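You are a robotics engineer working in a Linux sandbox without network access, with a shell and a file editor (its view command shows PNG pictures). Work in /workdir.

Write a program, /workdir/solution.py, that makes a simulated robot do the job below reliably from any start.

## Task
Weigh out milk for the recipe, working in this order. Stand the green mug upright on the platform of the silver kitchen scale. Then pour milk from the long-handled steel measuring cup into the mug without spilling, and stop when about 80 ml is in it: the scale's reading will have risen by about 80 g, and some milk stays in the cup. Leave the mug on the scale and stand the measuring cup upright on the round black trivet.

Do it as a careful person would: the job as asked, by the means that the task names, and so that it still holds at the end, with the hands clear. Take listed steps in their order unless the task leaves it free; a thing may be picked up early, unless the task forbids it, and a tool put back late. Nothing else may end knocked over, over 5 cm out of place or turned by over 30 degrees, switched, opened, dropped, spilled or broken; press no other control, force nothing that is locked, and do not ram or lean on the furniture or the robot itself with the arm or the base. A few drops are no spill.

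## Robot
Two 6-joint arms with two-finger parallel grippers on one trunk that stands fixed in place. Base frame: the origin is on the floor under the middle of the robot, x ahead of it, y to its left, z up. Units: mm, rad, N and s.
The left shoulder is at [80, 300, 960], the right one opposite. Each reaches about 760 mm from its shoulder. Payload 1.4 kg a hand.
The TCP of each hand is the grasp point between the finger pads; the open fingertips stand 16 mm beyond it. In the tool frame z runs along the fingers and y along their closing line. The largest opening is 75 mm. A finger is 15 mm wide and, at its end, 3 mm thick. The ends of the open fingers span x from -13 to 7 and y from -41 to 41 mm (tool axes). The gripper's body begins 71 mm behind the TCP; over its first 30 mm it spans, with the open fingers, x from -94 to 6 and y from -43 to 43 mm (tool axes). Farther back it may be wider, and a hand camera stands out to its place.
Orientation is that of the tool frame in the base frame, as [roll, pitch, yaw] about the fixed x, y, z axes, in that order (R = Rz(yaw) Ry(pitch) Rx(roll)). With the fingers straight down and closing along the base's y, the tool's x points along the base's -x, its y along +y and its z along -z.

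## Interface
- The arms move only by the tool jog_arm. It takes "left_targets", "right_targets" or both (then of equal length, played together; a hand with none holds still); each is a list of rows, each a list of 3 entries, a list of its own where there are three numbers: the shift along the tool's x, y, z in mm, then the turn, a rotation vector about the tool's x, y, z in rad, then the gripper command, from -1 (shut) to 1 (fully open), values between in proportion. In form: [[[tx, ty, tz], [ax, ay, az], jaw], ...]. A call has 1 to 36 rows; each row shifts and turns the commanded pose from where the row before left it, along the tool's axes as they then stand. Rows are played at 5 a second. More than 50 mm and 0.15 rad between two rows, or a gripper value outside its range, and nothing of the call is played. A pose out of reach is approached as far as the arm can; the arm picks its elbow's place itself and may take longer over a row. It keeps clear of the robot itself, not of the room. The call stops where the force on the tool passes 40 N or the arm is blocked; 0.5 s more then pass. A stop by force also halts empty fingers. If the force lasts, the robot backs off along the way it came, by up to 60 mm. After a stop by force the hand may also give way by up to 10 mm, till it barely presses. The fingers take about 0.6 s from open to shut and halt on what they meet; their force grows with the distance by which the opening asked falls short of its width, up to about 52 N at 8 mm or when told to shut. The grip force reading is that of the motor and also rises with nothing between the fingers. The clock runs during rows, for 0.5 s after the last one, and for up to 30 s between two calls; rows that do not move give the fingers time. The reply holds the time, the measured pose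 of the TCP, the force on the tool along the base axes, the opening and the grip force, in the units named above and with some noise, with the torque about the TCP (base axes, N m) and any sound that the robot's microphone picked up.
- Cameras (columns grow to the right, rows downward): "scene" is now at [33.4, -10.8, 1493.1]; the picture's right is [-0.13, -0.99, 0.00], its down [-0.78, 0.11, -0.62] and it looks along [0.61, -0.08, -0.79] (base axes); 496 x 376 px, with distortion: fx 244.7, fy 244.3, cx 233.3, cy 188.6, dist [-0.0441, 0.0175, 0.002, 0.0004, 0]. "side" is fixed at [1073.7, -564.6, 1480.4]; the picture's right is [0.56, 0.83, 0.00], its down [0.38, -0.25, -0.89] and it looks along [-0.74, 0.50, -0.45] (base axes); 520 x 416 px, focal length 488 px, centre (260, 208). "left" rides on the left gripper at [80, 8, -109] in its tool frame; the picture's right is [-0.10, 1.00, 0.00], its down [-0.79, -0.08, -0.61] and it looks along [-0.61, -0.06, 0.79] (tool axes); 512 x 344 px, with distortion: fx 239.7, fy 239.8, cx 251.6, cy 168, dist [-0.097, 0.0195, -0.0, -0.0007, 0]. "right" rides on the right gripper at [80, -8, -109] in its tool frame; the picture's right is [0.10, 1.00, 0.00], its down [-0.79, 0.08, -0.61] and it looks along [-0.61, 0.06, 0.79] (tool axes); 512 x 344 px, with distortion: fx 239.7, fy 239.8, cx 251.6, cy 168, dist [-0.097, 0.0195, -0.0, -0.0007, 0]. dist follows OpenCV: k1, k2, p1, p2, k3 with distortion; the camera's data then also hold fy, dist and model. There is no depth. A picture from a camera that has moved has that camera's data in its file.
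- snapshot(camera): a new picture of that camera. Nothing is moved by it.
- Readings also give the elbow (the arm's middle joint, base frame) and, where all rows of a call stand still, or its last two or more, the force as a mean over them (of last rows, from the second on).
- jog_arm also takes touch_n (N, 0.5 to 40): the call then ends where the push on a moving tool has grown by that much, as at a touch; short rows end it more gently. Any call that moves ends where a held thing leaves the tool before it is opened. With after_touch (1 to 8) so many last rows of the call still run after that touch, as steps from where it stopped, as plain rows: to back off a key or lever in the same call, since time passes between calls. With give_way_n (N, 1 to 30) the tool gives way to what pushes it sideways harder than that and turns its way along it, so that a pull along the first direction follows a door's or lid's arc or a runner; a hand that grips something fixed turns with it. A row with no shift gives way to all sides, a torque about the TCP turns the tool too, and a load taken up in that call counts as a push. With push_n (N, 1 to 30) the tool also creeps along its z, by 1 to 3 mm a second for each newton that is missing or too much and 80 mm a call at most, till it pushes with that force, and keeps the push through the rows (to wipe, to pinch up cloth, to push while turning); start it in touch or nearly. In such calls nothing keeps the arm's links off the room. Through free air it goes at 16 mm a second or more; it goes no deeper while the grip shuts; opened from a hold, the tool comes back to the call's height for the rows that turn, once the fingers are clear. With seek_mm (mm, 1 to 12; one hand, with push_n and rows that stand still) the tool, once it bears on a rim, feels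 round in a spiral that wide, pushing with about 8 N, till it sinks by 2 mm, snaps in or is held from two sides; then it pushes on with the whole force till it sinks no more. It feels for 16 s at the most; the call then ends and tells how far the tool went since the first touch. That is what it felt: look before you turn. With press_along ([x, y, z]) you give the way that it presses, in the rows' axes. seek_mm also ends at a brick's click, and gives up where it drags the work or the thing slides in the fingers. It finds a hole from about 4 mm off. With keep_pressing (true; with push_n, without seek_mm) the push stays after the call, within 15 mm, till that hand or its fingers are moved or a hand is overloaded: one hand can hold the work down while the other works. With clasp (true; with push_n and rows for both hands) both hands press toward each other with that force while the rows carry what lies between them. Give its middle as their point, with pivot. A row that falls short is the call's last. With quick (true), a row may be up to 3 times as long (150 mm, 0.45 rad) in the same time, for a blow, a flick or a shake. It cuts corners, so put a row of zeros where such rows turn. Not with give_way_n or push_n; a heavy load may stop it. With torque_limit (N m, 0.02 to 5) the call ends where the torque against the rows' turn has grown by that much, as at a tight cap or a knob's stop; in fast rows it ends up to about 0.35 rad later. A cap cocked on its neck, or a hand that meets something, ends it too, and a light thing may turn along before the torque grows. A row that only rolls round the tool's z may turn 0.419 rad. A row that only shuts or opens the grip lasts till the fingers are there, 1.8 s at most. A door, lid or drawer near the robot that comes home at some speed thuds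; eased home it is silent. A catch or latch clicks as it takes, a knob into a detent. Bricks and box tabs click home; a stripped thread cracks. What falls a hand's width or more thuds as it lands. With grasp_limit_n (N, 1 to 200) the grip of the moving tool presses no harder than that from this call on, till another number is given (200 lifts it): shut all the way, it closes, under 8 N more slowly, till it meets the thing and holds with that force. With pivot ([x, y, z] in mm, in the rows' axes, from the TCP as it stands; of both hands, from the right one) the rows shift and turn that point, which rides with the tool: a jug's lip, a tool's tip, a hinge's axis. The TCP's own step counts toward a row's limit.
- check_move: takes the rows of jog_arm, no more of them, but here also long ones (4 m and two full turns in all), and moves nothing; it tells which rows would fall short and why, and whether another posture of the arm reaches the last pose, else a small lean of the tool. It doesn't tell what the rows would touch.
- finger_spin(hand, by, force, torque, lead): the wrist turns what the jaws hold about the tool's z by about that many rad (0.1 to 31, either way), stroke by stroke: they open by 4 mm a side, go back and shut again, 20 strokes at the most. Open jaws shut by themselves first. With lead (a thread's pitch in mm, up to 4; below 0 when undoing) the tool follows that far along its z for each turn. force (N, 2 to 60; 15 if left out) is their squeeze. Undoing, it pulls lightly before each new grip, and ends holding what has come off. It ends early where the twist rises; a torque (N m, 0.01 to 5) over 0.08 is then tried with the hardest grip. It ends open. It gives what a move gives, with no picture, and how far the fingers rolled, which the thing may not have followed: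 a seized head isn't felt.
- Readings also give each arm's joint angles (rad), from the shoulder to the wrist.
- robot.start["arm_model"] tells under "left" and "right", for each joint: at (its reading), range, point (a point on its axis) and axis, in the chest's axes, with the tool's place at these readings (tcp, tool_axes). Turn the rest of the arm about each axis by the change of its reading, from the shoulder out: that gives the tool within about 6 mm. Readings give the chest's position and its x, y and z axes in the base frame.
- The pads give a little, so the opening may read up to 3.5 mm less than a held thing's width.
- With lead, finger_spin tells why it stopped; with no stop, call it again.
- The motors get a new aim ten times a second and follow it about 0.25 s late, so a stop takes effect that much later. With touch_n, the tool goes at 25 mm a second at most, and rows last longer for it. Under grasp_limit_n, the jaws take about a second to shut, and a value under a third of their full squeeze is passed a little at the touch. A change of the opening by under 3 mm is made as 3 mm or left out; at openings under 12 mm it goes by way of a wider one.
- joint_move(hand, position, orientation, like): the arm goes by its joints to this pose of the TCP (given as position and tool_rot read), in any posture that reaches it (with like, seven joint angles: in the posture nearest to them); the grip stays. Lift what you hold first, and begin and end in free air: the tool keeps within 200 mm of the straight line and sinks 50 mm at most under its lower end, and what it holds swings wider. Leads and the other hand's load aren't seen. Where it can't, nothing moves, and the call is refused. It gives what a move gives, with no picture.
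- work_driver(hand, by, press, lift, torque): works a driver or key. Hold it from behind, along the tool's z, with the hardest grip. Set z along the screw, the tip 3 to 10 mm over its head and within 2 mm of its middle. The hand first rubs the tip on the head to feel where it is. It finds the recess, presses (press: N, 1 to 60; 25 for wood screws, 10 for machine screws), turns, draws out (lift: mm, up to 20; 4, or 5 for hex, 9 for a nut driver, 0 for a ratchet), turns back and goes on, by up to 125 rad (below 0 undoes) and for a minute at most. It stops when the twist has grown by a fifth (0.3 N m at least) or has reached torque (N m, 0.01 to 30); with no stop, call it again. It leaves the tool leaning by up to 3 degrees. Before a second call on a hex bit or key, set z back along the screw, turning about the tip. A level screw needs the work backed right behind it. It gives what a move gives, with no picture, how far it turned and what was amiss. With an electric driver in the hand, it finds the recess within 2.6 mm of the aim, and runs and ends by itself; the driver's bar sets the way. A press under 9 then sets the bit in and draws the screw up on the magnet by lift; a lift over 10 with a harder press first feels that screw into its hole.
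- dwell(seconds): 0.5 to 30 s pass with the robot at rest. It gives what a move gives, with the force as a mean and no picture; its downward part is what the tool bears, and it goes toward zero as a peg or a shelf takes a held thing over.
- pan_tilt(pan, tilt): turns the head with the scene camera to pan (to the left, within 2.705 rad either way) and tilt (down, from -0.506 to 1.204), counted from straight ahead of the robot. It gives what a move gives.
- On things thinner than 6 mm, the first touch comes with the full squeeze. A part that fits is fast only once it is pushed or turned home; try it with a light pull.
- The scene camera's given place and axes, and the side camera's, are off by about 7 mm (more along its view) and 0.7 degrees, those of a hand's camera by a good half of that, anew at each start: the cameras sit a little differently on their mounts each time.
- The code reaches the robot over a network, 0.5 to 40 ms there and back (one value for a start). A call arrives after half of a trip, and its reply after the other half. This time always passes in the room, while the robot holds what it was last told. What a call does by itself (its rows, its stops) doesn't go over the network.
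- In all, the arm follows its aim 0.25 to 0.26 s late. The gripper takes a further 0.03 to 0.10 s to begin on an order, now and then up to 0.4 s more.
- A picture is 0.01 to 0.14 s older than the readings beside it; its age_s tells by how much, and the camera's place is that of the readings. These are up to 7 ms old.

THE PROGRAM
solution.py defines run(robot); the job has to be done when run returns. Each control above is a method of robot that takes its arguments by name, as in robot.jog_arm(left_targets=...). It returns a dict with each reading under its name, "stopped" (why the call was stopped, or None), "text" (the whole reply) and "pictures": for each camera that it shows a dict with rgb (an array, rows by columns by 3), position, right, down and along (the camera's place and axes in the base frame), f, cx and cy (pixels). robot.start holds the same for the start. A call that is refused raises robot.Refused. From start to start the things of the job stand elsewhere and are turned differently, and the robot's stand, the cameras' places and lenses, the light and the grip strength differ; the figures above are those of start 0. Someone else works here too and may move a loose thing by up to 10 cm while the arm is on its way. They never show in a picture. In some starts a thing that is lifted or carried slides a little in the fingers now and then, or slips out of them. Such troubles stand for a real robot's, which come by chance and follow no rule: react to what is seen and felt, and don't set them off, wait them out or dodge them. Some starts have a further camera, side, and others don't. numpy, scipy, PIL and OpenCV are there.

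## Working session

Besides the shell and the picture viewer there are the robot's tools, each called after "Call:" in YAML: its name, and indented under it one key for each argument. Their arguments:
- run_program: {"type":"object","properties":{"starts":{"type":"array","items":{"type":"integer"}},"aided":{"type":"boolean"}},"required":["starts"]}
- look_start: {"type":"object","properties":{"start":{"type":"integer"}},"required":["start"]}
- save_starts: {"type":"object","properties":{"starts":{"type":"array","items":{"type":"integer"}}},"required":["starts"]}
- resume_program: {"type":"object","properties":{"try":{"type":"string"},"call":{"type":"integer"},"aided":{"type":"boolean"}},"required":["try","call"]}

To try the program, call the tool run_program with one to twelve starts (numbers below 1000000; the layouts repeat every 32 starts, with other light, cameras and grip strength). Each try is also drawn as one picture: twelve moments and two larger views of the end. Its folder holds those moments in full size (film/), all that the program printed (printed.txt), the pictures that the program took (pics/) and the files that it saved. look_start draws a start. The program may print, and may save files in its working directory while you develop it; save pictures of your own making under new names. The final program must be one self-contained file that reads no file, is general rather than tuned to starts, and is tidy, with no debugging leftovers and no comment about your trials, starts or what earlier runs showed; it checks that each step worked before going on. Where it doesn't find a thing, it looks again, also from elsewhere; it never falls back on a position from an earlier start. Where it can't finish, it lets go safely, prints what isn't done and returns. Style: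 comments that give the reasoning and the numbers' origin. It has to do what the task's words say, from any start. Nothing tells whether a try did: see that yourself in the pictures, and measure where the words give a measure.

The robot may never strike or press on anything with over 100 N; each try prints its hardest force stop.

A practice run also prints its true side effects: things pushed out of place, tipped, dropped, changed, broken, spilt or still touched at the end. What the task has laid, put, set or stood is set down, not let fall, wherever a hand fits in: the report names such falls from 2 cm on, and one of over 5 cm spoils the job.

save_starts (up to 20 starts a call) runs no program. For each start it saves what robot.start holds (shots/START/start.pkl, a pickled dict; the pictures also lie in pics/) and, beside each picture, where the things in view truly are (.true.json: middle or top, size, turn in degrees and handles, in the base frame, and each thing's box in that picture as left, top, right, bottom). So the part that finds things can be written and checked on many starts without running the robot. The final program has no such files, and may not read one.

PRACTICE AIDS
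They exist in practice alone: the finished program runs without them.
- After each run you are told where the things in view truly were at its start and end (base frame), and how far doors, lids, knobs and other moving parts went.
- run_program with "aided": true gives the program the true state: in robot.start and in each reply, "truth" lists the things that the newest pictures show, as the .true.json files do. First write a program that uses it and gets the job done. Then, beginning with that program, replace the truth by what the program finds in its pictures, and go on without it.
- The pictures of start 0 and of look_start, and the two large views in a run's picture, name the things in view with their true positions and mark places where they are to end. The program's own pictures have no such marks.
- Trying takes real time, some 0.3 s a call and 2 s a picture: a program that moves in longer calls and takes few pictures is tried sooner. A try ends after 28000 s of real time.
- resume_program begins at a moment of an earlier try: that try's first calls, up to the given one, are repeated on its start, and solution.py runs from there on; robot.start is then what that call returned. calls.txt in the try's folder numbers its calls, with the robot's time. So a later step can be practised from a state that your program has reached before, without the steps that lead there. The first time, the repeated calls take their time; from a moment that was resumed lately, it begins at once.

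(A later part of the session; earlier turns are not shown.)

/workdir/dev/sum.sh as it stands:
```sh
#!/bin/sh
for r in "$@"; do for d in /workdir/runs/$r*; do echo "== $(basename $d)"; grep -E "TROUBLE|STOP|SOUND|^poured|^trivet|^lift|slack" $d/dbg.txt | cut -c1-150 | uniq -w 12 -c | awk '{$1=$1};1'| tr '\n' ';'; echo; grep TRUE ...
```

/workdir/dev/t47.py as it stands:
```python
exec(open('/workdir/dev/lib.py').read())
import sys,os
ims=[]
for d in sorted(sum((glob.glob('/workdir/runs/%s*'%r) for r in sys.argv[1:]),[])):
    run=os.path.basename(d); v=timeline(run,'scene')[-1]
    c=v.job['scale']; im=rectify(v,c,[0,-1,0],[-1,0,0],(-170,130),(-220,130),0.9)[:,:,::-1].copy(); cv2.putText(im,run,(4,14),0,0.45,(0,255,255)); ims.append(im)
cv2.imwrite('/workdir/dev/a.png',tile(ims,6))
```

```bash
cd /workdir; dev/sum.sh 028; for d in runs/028*; do echo $(basename $d) $(grep -E "^at cup|^shut|^seat l" $d/dbg.txt | sed 's/at cup//; s/seat l/S/' | tr -s ' '); done; python3 dev/t47.py 028
```

```text
== 028_start0
1 lift 2.2 [ 0.3 -1.7 1.9];1 poured 80;1 trivet [-10.1 -13.3 -13.9] 0.68;
  mid -3.6 3.3 lat -1.9 1.4 h 12.9 18.4 tilt 54
== 028_start1
1 STOP 22 stopped in row 13 (right hand): the held thing left the tool; the commanded pose is now the measured one;8 TROUBLE the right arm was stopped: stopped in row 13 (right hand): the held thing left the tool; the commanded pose is now the measured one 22;
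  mid   lat   h   tilt 
== 028_start10
1 lift 2.2 [ 0.4 -1. 2.8];1 STOP 66 stopped in row 1 (left hand): the arm was blocked; the commanded pose is now the measured one;1 STOP 144 stopped in row 14 (left hand): the arm was blocked; the commanded pose is now the measured one;1 poured 81;1 STOP 149 stopped in row 11 (left hand): the arm was blocked; the commanded pose is now the measured one;1 trivet [-10.5 -12.6 -19.1] 0.67;
  mid -0.3 5.4 lat -0.6 1. h 13. 20.7 tilt 52
== 028_start2
1 TROUBLE the mug is not where it was 12;1 lift 2.2 [ 0.9 -2.4 0.7];1 poured 81;1 trivet [ -1.1 -4. -18.7] 0.67;
  mid -0.4 2.5 lat -0.9 1.2 h 13.9 17.1 tilt 51
== 028_start20
1 TROUBLE the mug is not where it was 12;1 lift 2.2 [ 1.2 -0. 0.2];1 poured 81;1 trivet [ -3.1 -11.9 -10.6] 0.70;
  mid -5.8 2.8 lat 0.1 2.2 h 11.7 17.4 tilt 52
== 028_start21
1 STOP 20 stopped in row 7 (right hand): the held thing left the tool; the commanded pose is now the measured one;1 TROUBLE the right arm was stopped: stopped in row 7 (right hand): the held thing left the tool; the commanded pose is now the measured one 20;1 STOP 46 stopped in row 14 (right hand): the held thing left the tool; the commanded pose is now the measured one;2 TROUBLE the right arm was stopped: stopped in row 14 (right hand): the held thing left the tool; the commanded pose is now the measured one 46;1 lift 2.4 [-1.1 1. -1.5];1 poured 81;1 trivet [ -3.4 -2.4 -16.5] 0.63;
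  mid -3.3 3. lat 1.7 3.6 h 12.4 18.2 tilt 52
== 028_start29
1 lift 2.0 [1.5 2. 5.5];1 poured 79;1 trivet [ -9.2 -13.8 -12.1] 0.70;
  mid -2.4 4.3 lat -0.1 1.2 h 13.6 18.2 tilt 61
== 028_start31
1 lift 2.1 [ 0.3 -2.3 4.1];1 poured 81;1 trivet [ -9.9 1. -13.2] 0.68;
  mid 0.4 6.3 lat -2. 0.4 h 14.8 17.7 tilt 56
== 028_start42
1 lift 2.1 [ 1.4 -0.3 1.9];1 STOP 93 stopped in row 3 (left hand): the arm was blocked; the commanded pose is now the measured one;1 poured 0;1 STOP 99 stopped in row 14 (left hand): the arm was blocked; the commanded pose is now the measured one;1 STOP 185 stopped in row 14 (left hand): the arm was blocked; the commanded pose is now the measured one;1 poured 81;1 trivet [ -8.6 -8.4 -10.3] 0.67;
  mid -0.4 5.9 lat 0.4 1.8 h 15.2 21.7 tilt 53
== 028_start5
1 lift 2.3 [ 1.3 -0.9 1.1];1 poured 79;1 trivet [ -9.2 -6.6 -16.1] 0.73;
  mid 1.3 6. lat 0.4 2.9 h 13.3 19.4 tilt 50
028_start0 S [-2.6 -2.7 2.5] 0.70 S [-3.6 -2.2 3.1] 0.86 S [-8. -1.6 11.2] 0.66 S [-3.2 -2.9 1. ] 0.78 S [-2.7 -2.2 -0.5] 0.76 S [-2.1 -2.5 -2.3] 0.69 [-0.6 0.4 -0.2] [0.4 0.4 1.9] [-0.6 0.8 0.9] shut 2.2 [-0.7 0.9 2.4]
028_start1 S [ 4.1 -0.2 -4.1] 0.84
028_start10 S [ 2.6 -3.4 4.6] 0.99 [-0.1 0.8 1. ] [-0.2 -0.1 1.4] [-0.1 0.1 -0.4] shut 2.2 [-0.9 0.6 -0.1]
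028_start2 S [ 0.8 2.2 -2. ] 0.74 S [ 1.6 1.7 -4.5] 0.85 S [ 0.4 2.3 -2.3] 0.83 S [ 2.2 0.9 -5.9] 0.74 S [ 2.4 0.6 -4.8] 0.71 S [ 1.9 2. -6. ] 0.65 [-0.3 -0.2 0.9] [-0.1 -0.8 -0. ] [-0.7 -1.1 0.1] shut 2.2 [-0.3 1.2 -0.7]
028_start20 S [ 9.7 -1.9 -7.3] 0.78 S [ 9.2 -1.4 -7. ] 0.98 [-0. -0.2 1.4] [ 0.1 -0.4 3.6] [-0.1 -1. 2.9] shut 2.2 [0.4 0.2 6.6]
028_start21 S [-4.5 6.1 -4.6] 0.83 S [-4.2 5.6 -5.1] 0.96 [-1.2 -1.2 -2.6] [-0.5 0.7 0.5] [-0.7 -0.2 -1.3] shut 2.4 [-0.3 0.4 0.1]
028_start29 S [-0.8 -2.4 1.8] 0.77 S [-1.4 -1.8 1. ] 0.94 [-0.2 -0.5 0. ] [-0.8 0.1 0.9] [-0.2 0.2 -1.1] shut 2.0 [-0.3 0.3 1.7]
028_start31 S [-4.6 -2. 3.8] 0.73 S [-4.1 -1.8 2.4] 0.90 [-0. 0.5 0.1] [0.3 0.5 0.7] [ 0.6 0.5 -1. ] shut 2.2 [-0.2 0.5 -0.2]
028_start42 S [ 2.3 -2. 3.1] 0.98 [ 0.5 -0.5 0.5] [0.5 0.3 1. ] [-1. -0.7 -0.5] shut 2.1 [-0.8 -0.4 1.9]
028_start5 S [-4.4 -0.5 8.4] 0.74 S [-4.5 -0.2 8.3] 0.85 S [-6.8 0.1 10.3] 0.80 S [-6.4 0.7 8.3] 0.75 S [-5.7 0.3 9.6] 0.71 S [-4.9 -0.5 7.4] 0.65 [0.4 0.8 0.4] [ 1.1 0.8 -0.3] [-0. -0.5 1. ] shut 2.3 [-1.3 -1.6 0.9]
```

View /workdir/dev/a.png

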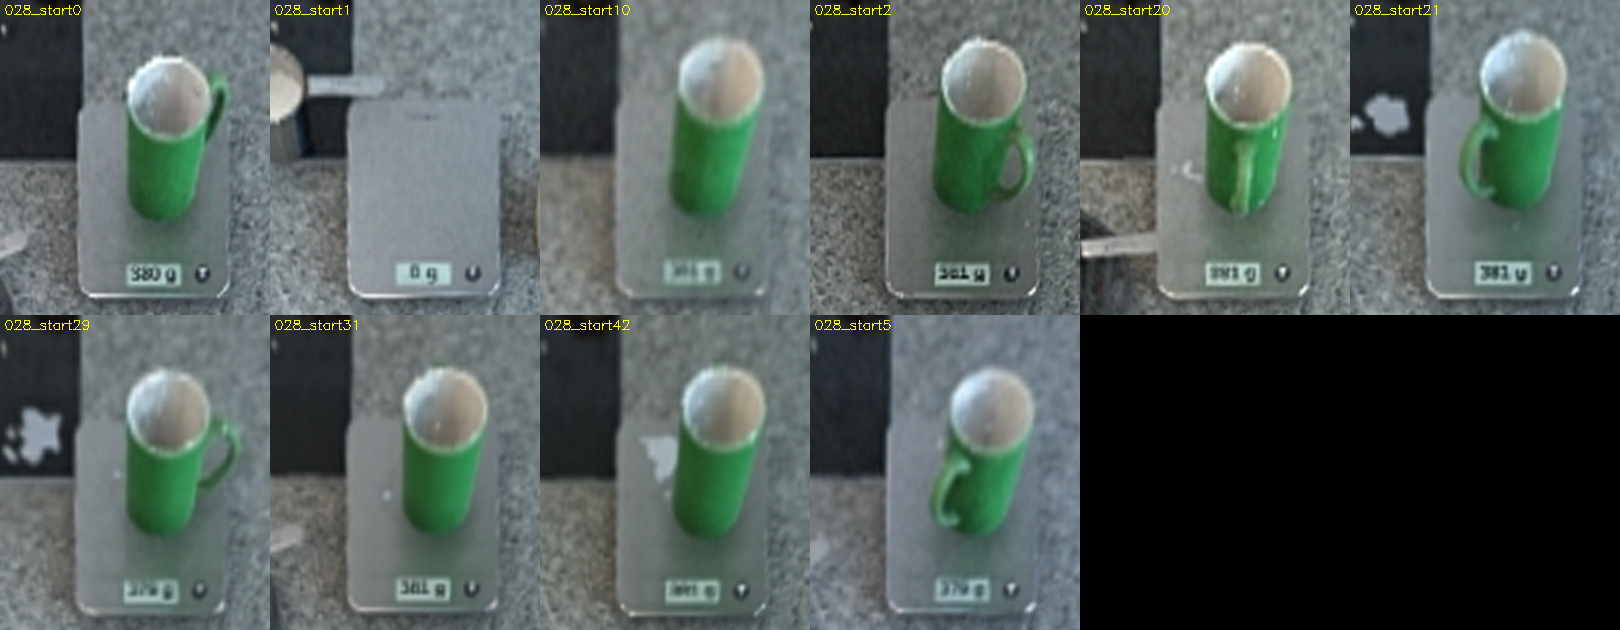

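```bash
cd /workdir && wc -l src/*.py && cat src/p4_job.py
```

```text
   70 src/exp1.py
  128 src/exp2.py
    9 src/exp3.py
   35 src/expA.py
   38 src/expB.py
   38 src/expC.py
   23 src/expD.py
   20 src/expE.py
  267 src/p1_geom.py
  275 src/p2_arm.py
  212 src/p3_find.py
   43 src/p3b_read.py
  548 src/p4_job.py
  277 src/p4_old.py
 1983 total


DOSE = 80
STEPS = ("stand the mug on the scale", "pour the milk", "stand the measuring cup on the trivet")
ROUNDS = 8
GRIP_REACH, GRIP_SKEW = 74.0, 55.0
PLATFORM, PLATFORM_HALF = np.array([18.0, 0.0, 0.0]), np.array([70.0, 73.0])
MUG_SPOT = PLATFORM + [-8, -10, 0]
MUG_WEIGHT, CUP_WEIGHT = 3.0, 2.5
AIM_TILT, MOST_TILT = 10.0, 75.0
SHUT = 0.8


def wall_grip(base, lean, yaw, tilt, side):
    slope = np.radians(tilt)
    depth = np.interp(tilt, [30, 70], [16, 7])
    half = ((depth + 7 * np.sin(slope)) * np.tan(slope) + 7 * np.cos(slope) + 17) / 2
    out = (np.sqrt(35 ** 2 - half ** 2) + MUG_RADIUS) / 2
    offset = (MUG_HEIGHT - depth) * UP + (half - 17) * heading(yaw) + side * out * heading(yaw + 90)
    return base + lean @ offset, lean @ tool(yaw, tilt, 0)


def handle_grip(base, handle):
    place = base + (CUP_HEIGHT - 1) * UP + GRIP_REACH * heading(handle) + 3 * heading(handle + GRIP_SKEW)
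    return place, tool(handle + GRIP_SKEW, 90, 90)


class Job:
    def __init__(self, robot):
        self.robot = robot
        self.left, self.right = Arm(robot, "left"), Arm(robot, "right")
        self.scale, self.scale_yaw, self.trivet, self.cup = None, 0.0, None, None
        self.empty, self.poured, self.weighed = None, 0, False

    # Finding things

    def overview(self):
        view = View(self.robot.snapshot(camera="scene")["pictures"]["scene"])
        fit = square_up(view)
        if fit is not None and np.linalg.norm(fit[0]) < 0.04:
            view.swing(turn(fit[0]), view.place)
        keep("scene", view)
        return view

    def overviews(self):
        for pan, tilt in ((0.0, 0.8), (0.3, 0.7), (-0.3, 0.7)):
            self.robot.pan_tilt(pan=pan, tilt=tilt)
            yield self.overview()
        for arm in (self.right, self.left):
            yield arm.look()

    def on_scale(self, offset):
        return self.scale + turn(UP * np.radians(self.scale_yaw)) @ offset

    def over_scale(self, point, middle, half):
        offset = (point - self.on_scale(middle)) @ turn(UP * np.radians(self.scale_yaw))
        return bool(np.all(np.abs(offset[:2]) <= half))

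    def support(self, point):
        if self.over_scale(point, np.zeros(3), SCALE_HALF):
            return SCALE_TOP
        return TRIVET_TOP if apart(point, self.trivet) < TRIVET_RADIUS else COUNTER

    def stood(self, base, eye):
        """A thing was sought as if on the counter; if that line of sight meets the scale or the trivet, it is there."""
        ray = base + 40 * UP - eye
        higher = base + ray * (SCALE_TOP - COUNTER) / ray[2]
        return higher if self.support(higher) > COUNTER else base

    def seek_mug(self, view):
        base, _, quality = find_mug(view)
        dbg("  mug", base, "%.2f" % quality)
        if quality > 0.45:
            self.mug, self.mug_lean, self.mug_handle = base, np.eye(3), mug_handle(view, base)
        return quality > 0.45

    def seek_scale(self, view):
        fits = [find_scale(view)]
        if self.scale is not None:
            fits.append(fit_scale(view, self.scale, self.scale_yaw, 21, 0))
        middle, yaw, quality = max(fits, key=quality_of)
        dbg("  scale", middle, "%.1f" % yaw, ["%.2f" % f[2] for f in fits])
        if quality > 0.48:
            self.scale, self.scale_yaw = middle, yaw
        return quality > 0.48

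    def seek_trivet(self, view):
        base, quality = None, 0.0
        if self.trivet is not None:
            base, _, quality = fit_trivet(view, at_height(self.trivet, COUNTER), 24, 0)
            dbg("  trivet near", base, "%.2f" % quality)
        if quality < 0.5:
            base, _, quality = find_trivet(view)
            dbg("  trivet", base, "%.2f" % quality)
            if quality < 0.63:
                return False
        self.trivet = at_height(base, TRIVET_TOP)
        return True

    def seek_cup(self, view):
        searches = [] if self.cup is None else [(near(self.cup, 36), 0.3), (near(self.cup, 130), 0.45)]
        for places, least in searches + [(WORKTOP, 0.65)]:
            base, handle, quality = find_cup(view, places)
            dbg("  cup", base, handle, "%.2f" % quality)
            if quality > least:
                self.cup, self.cup_handle = base, handle
                return True
        return False

    def survey(self):
        seekers = {"mug": self.seek_mug, "scale": self.seek_scale, "trivet": self.seek_trivet,
                   "measuring cup": self.seek_cup}
        eyes = {}
        for view in self.overviews():
            for name, seek in seekers.items():
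                if name not in eyes and seek(view):
                    eyes[name] = view.place
                if "mug" in eyes:
                    view.hide(mug_points(self.mug), 2)
            if len(eyes) == len(seekers):
                self.mug, self.cup = self.stood(self.mug, eyes["mug"]), self.stood(self.cup, eyes["measuring cup"])
                return
        raise Trouble("cannot see the " + ", the ".join(name for name in seekers if name not in eyes))

    def look(self, arm):
        other = self.left if arm is self.right else self.right
        return arm.look(avoid=other.bulk() + [self.trivet + ring(TRIVET_RADIUS + 10)])

    def sight_scale(self, arm, reach):
        for reach in (reach, 36):
            view = self.look(arm)
            view.hide(mug_points(self.mug, 12), 2)
            found, _, quality = fit_scale(view, self.scale, self.scale_yaw, reach, min(reach, 24))
            keep("scale", view, found=found)
            dbg("scale", arm.name[0], found - self.scale, "%.2f" % quality)
            if quality > 0.55:
                return arm.learn(shift=self.scale - found)
        raise Trouble("the %s hand does not see the scale" % arm.name)

    def sight_mug(self, arm, reach):
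        view = self.look(arm)
        base, lean, quality = fit_standing_mug(view, self.mug, self.mug_lean, reach)
        keep("mug", view, found=base, lean=lean)
        dbg("mug", arm.name[0], base - self.mug, "lean %.0f %.2f" % (np.degrees(np.arccos(min(1, lean[2, 2]))), quality))
        if quality < 0.55:
            raise Trouble("the mug is not where it was")
        handle = mug_handle(view, base)
        if lean[2, 2] > 0.99:
            arm.learn(shift=(self.support(base) - base[2]) * UP)
            base = at_height(base, self.support(base))
        self.mug, self.mug_lean = base, lean
        return handle

    def sight_cup(self, reach):
        view = self.look(self.left)
        base, _, quality = fit_cup(view, self.cup, reach, min(reach, 21))
        keep("cup", view, found=base)
        dbg("cup", base - self.cup, "%.2f" % quality)
        if quality < 0.55:
            raise Trouble("the measuring cup is not where it was")
        self.left.learn(shift=(self.cup[2] - base[2]) * UP)
        self.cup = at_height(base, self.cup[2])

    def watch_mug(self, arm, reach, square=True):
        """A picture from this hand, with the camera's place set right by the mug that it shows."""
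        view = self.look(arm) if square else arm.look(False)
        base, _, quality = fit_mug(view, self.mug, reach, reach)
        if quality < 0.58 and square:
            base, _, quality = max((base, _, quality), fit_mug(view, self.mug, 1.7 * reach, 1.7 * reach), key=quality_of)
        dbg("watch", arm.name[0], base - self.mug, "%.2f" % quality) if square or quality < 0.6 else None
        keep("watch", copy.deepcopy(view), found=base) if square or quality < 0.6 else None
        if quality < 0.5:
            raise Trouble("the mug is not where it was")
        view.place += self.mug - base
        return view, self.mug - base

    # Getting in and out

    def park(self, arm):
        side = 1 if arm is self.left else -1
        arm.swing(np.array([280, 420 * side, 1150.0]), tool(15 * side, 40, 0))

    def withdraw(self, arm):
        place = arm.pose()[0]
        if place[2] < COUNTER:
            arm.shift([-25, 0, 45])
            arm.line(at_height(place, 1040) - [30, 0, 0], tool(0, 25, 0))
        else:
            arm.rise(1090 - place[2])
        self.park(arm)

    def grasp(self, arm, place, axes, base, weight, widths):
        """Note what the shut fingers hold: where its base lies in the hand, and where it came from."""
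        arm.held, arm.source = axes.T @ (base - place), arm.reach(place, axes, arm.goal)
        arm.load = weight, arm.held
        if not widths[0] < arm.gap < widths[1]:
            raise Trouble("the %s hand has no proper hold" % arm.name)

    def release(self, arm):
        place, axes = arm.pose()
        held, arm.held, arm.load, arm.engaged, arm.sagging = arm.held, None, NO_LOAD, False, False
        if axes[2, 1] > 0.7:
            if held is not None and arm.gap > SHUT:
                self.cup = place + axes @ held
            arm.grip(26, rows=5)
            arm.shift(-45 * heading(bearing(axes[:, 2]) + 90 - GRIP_SKEW), pace=8)
        else:
            arm.grip(42, rows=4)
            arm.shift(40 * UP - 8 * unit(axes[:, 2] * [1, 1, 0]), pace=8)

    def clear_hands(self):
        for arm in (self.left, self.right):
            if arm.held is not None and arm.gap > SHUT:
                place, axes = arm.pose(arm.source)
                height = max(arm.pose()[0][2], place[2] + 35)
                arm.shift(15 * UP, pace=8)
                arm.line(at_height(place, height), axes, pace=10)
                arm.set_down(place, axes)
            if arm.engaged:
                self.release(arm)
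            self.withdraw(arm)
            arm.error = np.zeros(9)

    # The mug

    def plan_mug(self, arm, handle, spot):
        def least_tilt(base, lean, yaw):
            above = base + 45 * UP + 8 * heading(yaw)
            return next((tilt for tilt in range(34, 72, 3) if all(
                arm.solve(*wall_grip(above, lean, yaw, tilt, side)) is not None for side in (-1, 1))), 99)

        place, axes = handle_grip(self.cup, self.cup_handle)
        fin = np.array([[-7, 0, 16], [-23, 0, -9], [-43, 0, -28], [-68, 0, -40], [-94, 0, -47], [-94, 0, -75]])
        busy = np.vstack([place + fin @ axes.T, self.cup + np.outer([105, 126], heading(self.cup_handle))])
        takes = {yaw: least_tilt(self.mug, self.mug_lean, yaw) for yaw in arm.natural(self.mug) + span(45, 15)}
        puts = {yaw: least_tilt(spot, np.eye(3), yaw) for yaw in arm.natural(spot) + span(30, 15)}

        def cost(pair):
            take, put = pair
            room = min(apart(spot + 77 * heading(handle + put - take), point) for point in busy)
            swerve = abs(take - arm.natural(self.mug)) + abs(put - arm.natural(spot))
            return max(takes[take], puts[put], 40) + 0.1 * swerve + max(0, 40 - room)

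        take, put = min(itertools.product(takes, puts), key=cost)
        dbg("plan", arm.name, "handle %.0f take %.0f put %.0f final %.0f" % (handle, take, put, wrap(handle + put - take)), takes[take], puts[put], "%.0f" % cost((take, put)))
        if max(takes[take], puts[put]) == 99:
            raise Trouble("the mug is out of reach")
        return take, put, max(takes[take], puts[put], 40), -1 if wrap(handle - take) > 0 else 1

    def peer(self, arm, point, back, up, swerve=0.0, least=25, gap=None):
        yaw = arm.natural(point) + swerve
        place = point - back * heading(yaw) + up * UP
        tilt = next((tilt for tilt in range(least, 70, 5) if arm.solve(place, tool(yaw, tilt, 0)) is not None), 70)
        arm.swing(place, tool(yaw, tilt, 0), gap)

    def mug_in_hand(self, arm, lean):
        view, (place, axes) = arm.look(False), arm.pose()
        base, _, quality = fit_mug(view, place + axes @ arm.held, 24, 24, axes @ lean, loose=True)
        keep("held", view, found=base, lean=_)
        dbg("held", arm.gap, base - place - axes @ arm.held, "%.0f %.2f" % (np.degrees(np.arccos(_[2, 2])), quality))
        if arm.gap < 2 * SHUT:
            raise Trouble("the mug has slipped out")
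        if quality > 0.55:
            arm.held = axes.T @ (base - place)

    def route_mug(self):
        beside = at_height(self.on_scale([-40, np.copysign(165, self.mug[1] - self.scale[1]), 0]), COUNTER)
        for spot in (self.on_scale(MUG_SPOT), beside):
            stretch = {arm: max(apart(arm.points[0], point) for point in (self.mug, spot))
                       for arm in (self.left, self.right)}
            arm = min(stretch, key=stretch.get)
            if stretch[arm] < 630:
                break
        return arm, spot

    def move_mug(self):
        arm, spot = self.route_mug()
        self.peer(arm, self.scale, 175, 170, gap=48)
        self.sight_scale(arm, 30)
        at_scale = arm.error.copy()
        self.peer(arm, self.mug, 110, 170)
        handle = BEARINGS[np.argmax(self.mug_handle + self.sight_mug(arm, 35))]
        take, put, tilt, side = self.plan_mug(arm, handle, spot)
        for back, up in ((65, 14), (8, 34)):
            place, axes = wall_grip(self.mug, self.mug_lean, take, tilt, side)
            arm.line(place - back * axes[:, 2] + up * self.mug_lean[:, 2], axes, pace=15)
            self.sight_mug(arm, 12)
        place, axes = wall_grip(self.mug, self.mug_lean, take, tilt, side)
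        arm.line(place + 30 * self.mug_lean[:, 2] - 5 * heading(take), axes, pace=6)
        arm.settle()
        arm.engaged = True
        arm.line(place, axes, pace=6)
        arm.settle()
        dbg("at mug", arm.pose()[0] - place)
        if arm.lag() > 8:
            raise Trouble("the fingers have met the mug's rim")
        arm.grip(0, rows=5)
        dbg("gap", arm.gap)
        self.grasp(arm, place, axes, self.mug, MUG_WEIGHT, (2.5, 18))
        lean = axes.T @ self.mug_lean
        axes = tool(take, tilt, 0)
        arm.line(at_height(self.mug, SCALE_TOP + 24) - axes @ arm.held, axes, pace=10, pivot=arm.held)
        self.mug_in_hand(arm, lean)
        low = SCALE_TOP + 12 - (arm.pose()[0] + axes @ arm.held)[2]
        if low > 0:
            arm.rise(low + 6)
        arm.error = at_scale
        axes = tool(put, tilt, 0)
        arm.line(at_height(spot, SCALE_TOP + 22) - axes @ arm.held, axes, pace=15)
        self.mug_in_hand(arm, lean)
        arm.line(spot + 18 * UP - axes @ arm.held, pace=8)
        arm.set_down(spot - axes @ arm.held, axes)
        self.release(arm)

    # The measuring cup

    def take_cup(self):
        arm = self.left
        arm.look(False)
        yaw = arm.natural(self.mug) - 25
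        axes = tool(yaw, 70, 90)
        arm.swing(self.mug + 175 * UP - 75 * heading(yaw) - 10 * axes[:, 0], axes, gap=36)
        arm.learn(shift=self.watch_mug(arm, 35)[1])
        at_mug = arm.error.copy()
        yaw = self.cup_handle + GRIP_SKEW
        for back, up, pitch, aside, reach in ((70, 85, 30, 25, 33), (60, 45, 20, 15, 12), (55, 30, 15, 10, 9)):
            place, axes = handle_grip(self.cup, self.cup_handle)
            arm.line(place - back * axes[:, 2] + up * UP + aside * axes[:, 0], tool(yaw, 90 - pitch, 90))
            self.sight_cup(reach)
        place, axes = handle_grip(self.cup, self.cup_handle)
        arm.engaged = True
        for back, up, pitch, roll, gap in ((48, 5, 12, 6, 36), (0, 5, 12, 6, 36), (0, 4, 7, 3, 24)):
            nosed = turn(np.radians(roll) * axes[:, 2]) @ tool(yaw, 90 - pitch, 90)
            arm.line(place - back * axes[:, 2] + up * UP, nosed, pace=6, gap=gap)
            arm.settle(1.5)
            dbg("at cup", arm.pose()[0] - place + back * axes[:, 2] - up * UP)
            if arm.lag() > 6:
                raise Trouble("the fingers have met something at the measuring cup")
        keep("at", arm.look(False))
        arm.grip(0, rows=5)
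        dbg("shut", arm.gap, arm.pose()[0] - place)
        self.grasp(arm, place, axes, self.cup, CUP_WEIGHT, (SHUT, 6))
        arm.line(place + 25 * UP, axes, pace=5)
        arm.line(at_height(place, SCALE_TOP + MUG_HEIGHT + CUP_HEIGHT + 50) - 60 * heading(arm.natural(place)), pace=10)
        dbg("lift", arm.gap, arm.pose()[0] - arm.pose(arm.goal)[0])
        self.at_cup, arm.error = arm.error, at_mug

    def tip(self, angle, high, pace=6.0):
        arm = self.left
        yaw = arm.natural(self.mug) - 35
        level, way = tool(yaw, 90, 90), heading(yaw + 110)
        heel = arm.held + CUP_FOOT * level.T @ way
        axes = turn(np.cross(UP, way) * np.radians(angle)) @ level
        width = CUP_HEIGHT * np.sin(np.radians(max(angle, 25)))
        arm.load = CUP_WEIGHT - self.poured / 100, arm.held
        ahead = np.interp(angle, [35, 50], [3, -1]) - width / 2
        arm.line(self.mug + ahead * way + (MUG_HEIGHT + high) * UP - axes @ heel, axes, pace=pace, pivot=heel, least=3)
        self.way = yaw + 110

    def to_display(self, known=False):
        place, axes = self.on_scale(np.array([-162.0, -79, 48])), tool(self.scale_yaw + 40, 50, 105)
        self.right.swing(place + [-40, -50, 40], axes, gap=0)
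        if not known:
            self.sight_scale(self.right, 30)
        self.right.line(place, axes)
        self.sight_scale(self.right, 9)

    def from_display(self):
        self.right.shift([-40, -50, 30])
        self.park(self.right)

    def weigh(self, view=None):
        for _ in range(3):
            scores = read_display(view or self.right.look(False), self.scale, self.scale_yaw)
            if self.empty is not None:
                expected = self.empty + self.poured
                scores[max(0, expected - 20):expected + 80] += 0.02
            keep("lcd", self.right.mount(self.right.picture), scale=self.scale, yaw=self.scale_yaw, angle=scores.argmax())
            dbg("read", scores.argmax(), "%.3f %.3f" % (scores.max(), scores.max() - np.sort(scores)[-2]))
            if scores.max() > 0.8:
                return int(scores.argmax())
            view = None
            self.robot.dwell(seconds=0.5)
        raise Trouble("the scale's display cannot be read")

    def spot_cup(self, view, reach):
        """How far the held cup lies from where the left arm's readings put it, and the line of sight to it."""
        place, axes = self.left.pose()
        for part in gripper_parts(self.left.gap):
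            view.hide(place + part @ axes.T, 2)
        view.hide(mug_points(self.mug), 1)
        expected = place + axes @ self.left.held
        base, _, quality = fit_held_cup(view, expected, axes[:, [2, 0, 1]], reach)
        keep("spot", view, found=base, lean=axes[:, [2, 0, 1]], reach=reach, expected=expected, mug=self.mug, truth=truth(self.robot), way=self.way)
        dbg("spot", base - expected, "%.2f" % quality, true_heel(self))
        return (base - expected if quality > 0.4 else None), unit(base - view.place)

    def aim(self):
        arm = self.right
        sights, at_display = [], arm.error.copy()
        self.from_display()
        axes = tool(60, 90, -90)
        arm.swing(self.mug + [-45, -190, 130], axes)
        self.watch_mug(arm, 30)
        arm.line(self.mug + [-40, -140, 85], axes)
        sights.append(self.spot_cup(self.watch_mug(arm, 30)[0], 18))
        arm.line(self.mug + [-45, -190, 130], axes)
        self.park(arm)
        arm.error = at_display
        self.to_display(known=True)
        sights.append(self.spot_cup(self.watch_mug(arm, 15)[0], 18))
        if any(miss is None for miss, _ in sights):
            raise Trouble("the measuring cup cannot be seen over the mug")
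        weights = [np.eye(3) - 0.96 * np.outer(ray, ray) for _, ray in sights]
        self.left.error[6:] += np.linalg.solve(sum(weights), sum(w @ miss for w, (miss, _) in zip(weights, sights)))

    def pour(self):
        arm = self.left
        self.tip(0, 50, pace=12)
        self.look(arm)
        self.tip(AIM_TILT, 42)
        miss, _ = self.spot_cup(self.watch_mug(self.right, 15)[0], 33)
        if miss is None:
            raise Trouble("the measuring cup cannot be seen over the mug")
        arm.error[6:] += miss
        angle = AIM_TILT
        for _ in range(4):
            self.tip(angle, 26)
            arm.settle()
            self.aim()
            steepest = self.trickle(angle)
            angle = max(AIM_TILT, steepest - 10)
            self.robot.dwell(seconds=2.0)
            self.poured = self.weigh() - self.empty
            dbg("poured", self.poured)
            self.weighed = self.poured >= DOSE - 4 or steepest >= MOST_TILT
            if self.weighed:
                break
        self.tip(AIM_TILT, 26, pace=8)
        self.tip(0, 50, pace=8)

    def trickle(self, angle):
        arm, strayed, trailing = self.left, np.zeros(3), 0.0
        try:
            self.tip(angle, 21)
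            while angle < MOST_TILT:
                view = self.watch_mug(self.right, 9, square=False)[0]
                self.poured = self.weigh(self.right.mount(self.right.picture)) - self.empty
                miss, ray = self.spot_cup(view, 12)
                if self.poured >= DOSE or miss is None:
                    break
                trailing = np.clip(0.6 * trailing + 0.4 * arm.lag(), -10, 10)
                across = miss - (miss @ ray) * ray
                strayed += 0.7 * across
                arm.error[6:] += 0.7 * across
                if np.linalg.norm(across) > 7 or np.linalg.norm(strayed) > 14:
                    break
                angle += np.clip((DOSE - self.poured) / 4.0, 0.7, 3.0)
                dbg("tip %.1f" % angle)
                self.tip(angle, np.interp(angle, [AIM_TILT, 25], [21, 16]) - trailing)
        finally:
            self.tip(angle - 10, 24)
        return angle

    def over_trivet(self, yaw, up):
        axes = tool(yaw, 90, 90)
        return self.trivet + up * UP - axes @ self.left.held, axes

    def plan_cup(self):
        arm = self.left
        for yaw in arm.natural(self.trivet) + np.arange(-10, 90, 5):
            place, axes = self.over_trivet(yaw, -15)
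            away = place - 50 * heading(yaw + 90 - GRIP_SKEW)
            if all(arm.solve(point, axes, margin=0.06) is not None for point in (place, away, place + 160 * UP)):
                return yaw
        raise Trouble("the trivet is out of reach")

    def trivet_stays(self):
        view = self.look(self.right)
        for part in self.left.bulk():
            view.hide(part, 2)
        middle, _, quality = find_trivet(view, near(self.trivet, 130), rise=15)
        keep("trivet", view, found=middle, trivet=self.trivet)
        dbg("trivet", middle - self.trivet, "%.2f" % quality)
        if quality < 0.45:
            raise Trouble("the trivet is not where it was")
        if apart(middle, self.trivet) < 35:
            return True
        self.trivet = at_height(middle, TRIVET_TOP)
        return False

    def put_cup(self):
        arm = self.left
        arm.rise(10)
        arm.error = self.at_cup
        self.from_display()
        for _ in range(4):
            yaw = self.plan_cup()
            arm.line(*self.over_trivet(yaw, MUG_HEIGHT + 45), pace=15, pivot=arm.held)
            arm.line(*self.over_trivet(yaw, 80), pace=12)
            self.peer(self.right, self.trivet, 250, 150, swerve=25, least=50)
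            stays = self.trivet_stays()
            self.park(self.right)
            if stays:
                break
        else:
            raise Trouble("the trivet does not stay in place")
        arm.line(*self.over_trivet(yaw, 15), pace=10)
        arm.set_down(*self.over_trivet(yaw, 0))
        self.release(arm)

    # The order of work

    def left_to_do(self):
        on_platform = self.mug[2] > COUNTER and self.over_scale(self.mug, PLATFORM, PLATFORM_HALF - MUG_RADIUS)
        on_trivet = self.cup[2] > COUNTER and apart(self.cup, self.trivet) < TRIVET_RADIUS - CUP_RADIUS
        return [step for step, done in zip(STEPS, (on_platform, self.weighed, on_trivet)) if not done]

    def do(self, step):
        if step == STEPS[0]:
            return self.move_mug()
        self.to_display()
        if self.empty is None:
            self.empty = self.weigh()
        self.take_cup()
        if step == STEPS[1]:
            self.pour()
        self.put_cup()


def run(robot):
    job, steps = Job(robot), STEPS
    for rounds_left in range(ROUNDS, -1, -1):
        try:
            job.clear_hands()
            job.survey()
            steps = job.left_to_do()
            dbg("TODO", [s[:14] for s in steps], robot.n)
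            if not steps or not rounds_left:
                break
            job.do(steps[0])
        except Trouble as trouble:
            print("Starting over: %s." % trouble)
            dbg("TROUBLE", trouble, robot.n)
    for step in steps:
        print("Not done: %s." % step)
    if job.weighed:
        print("The scale's reading rose by %d g; %d g were asked." % (job.poured, DOSE))
```

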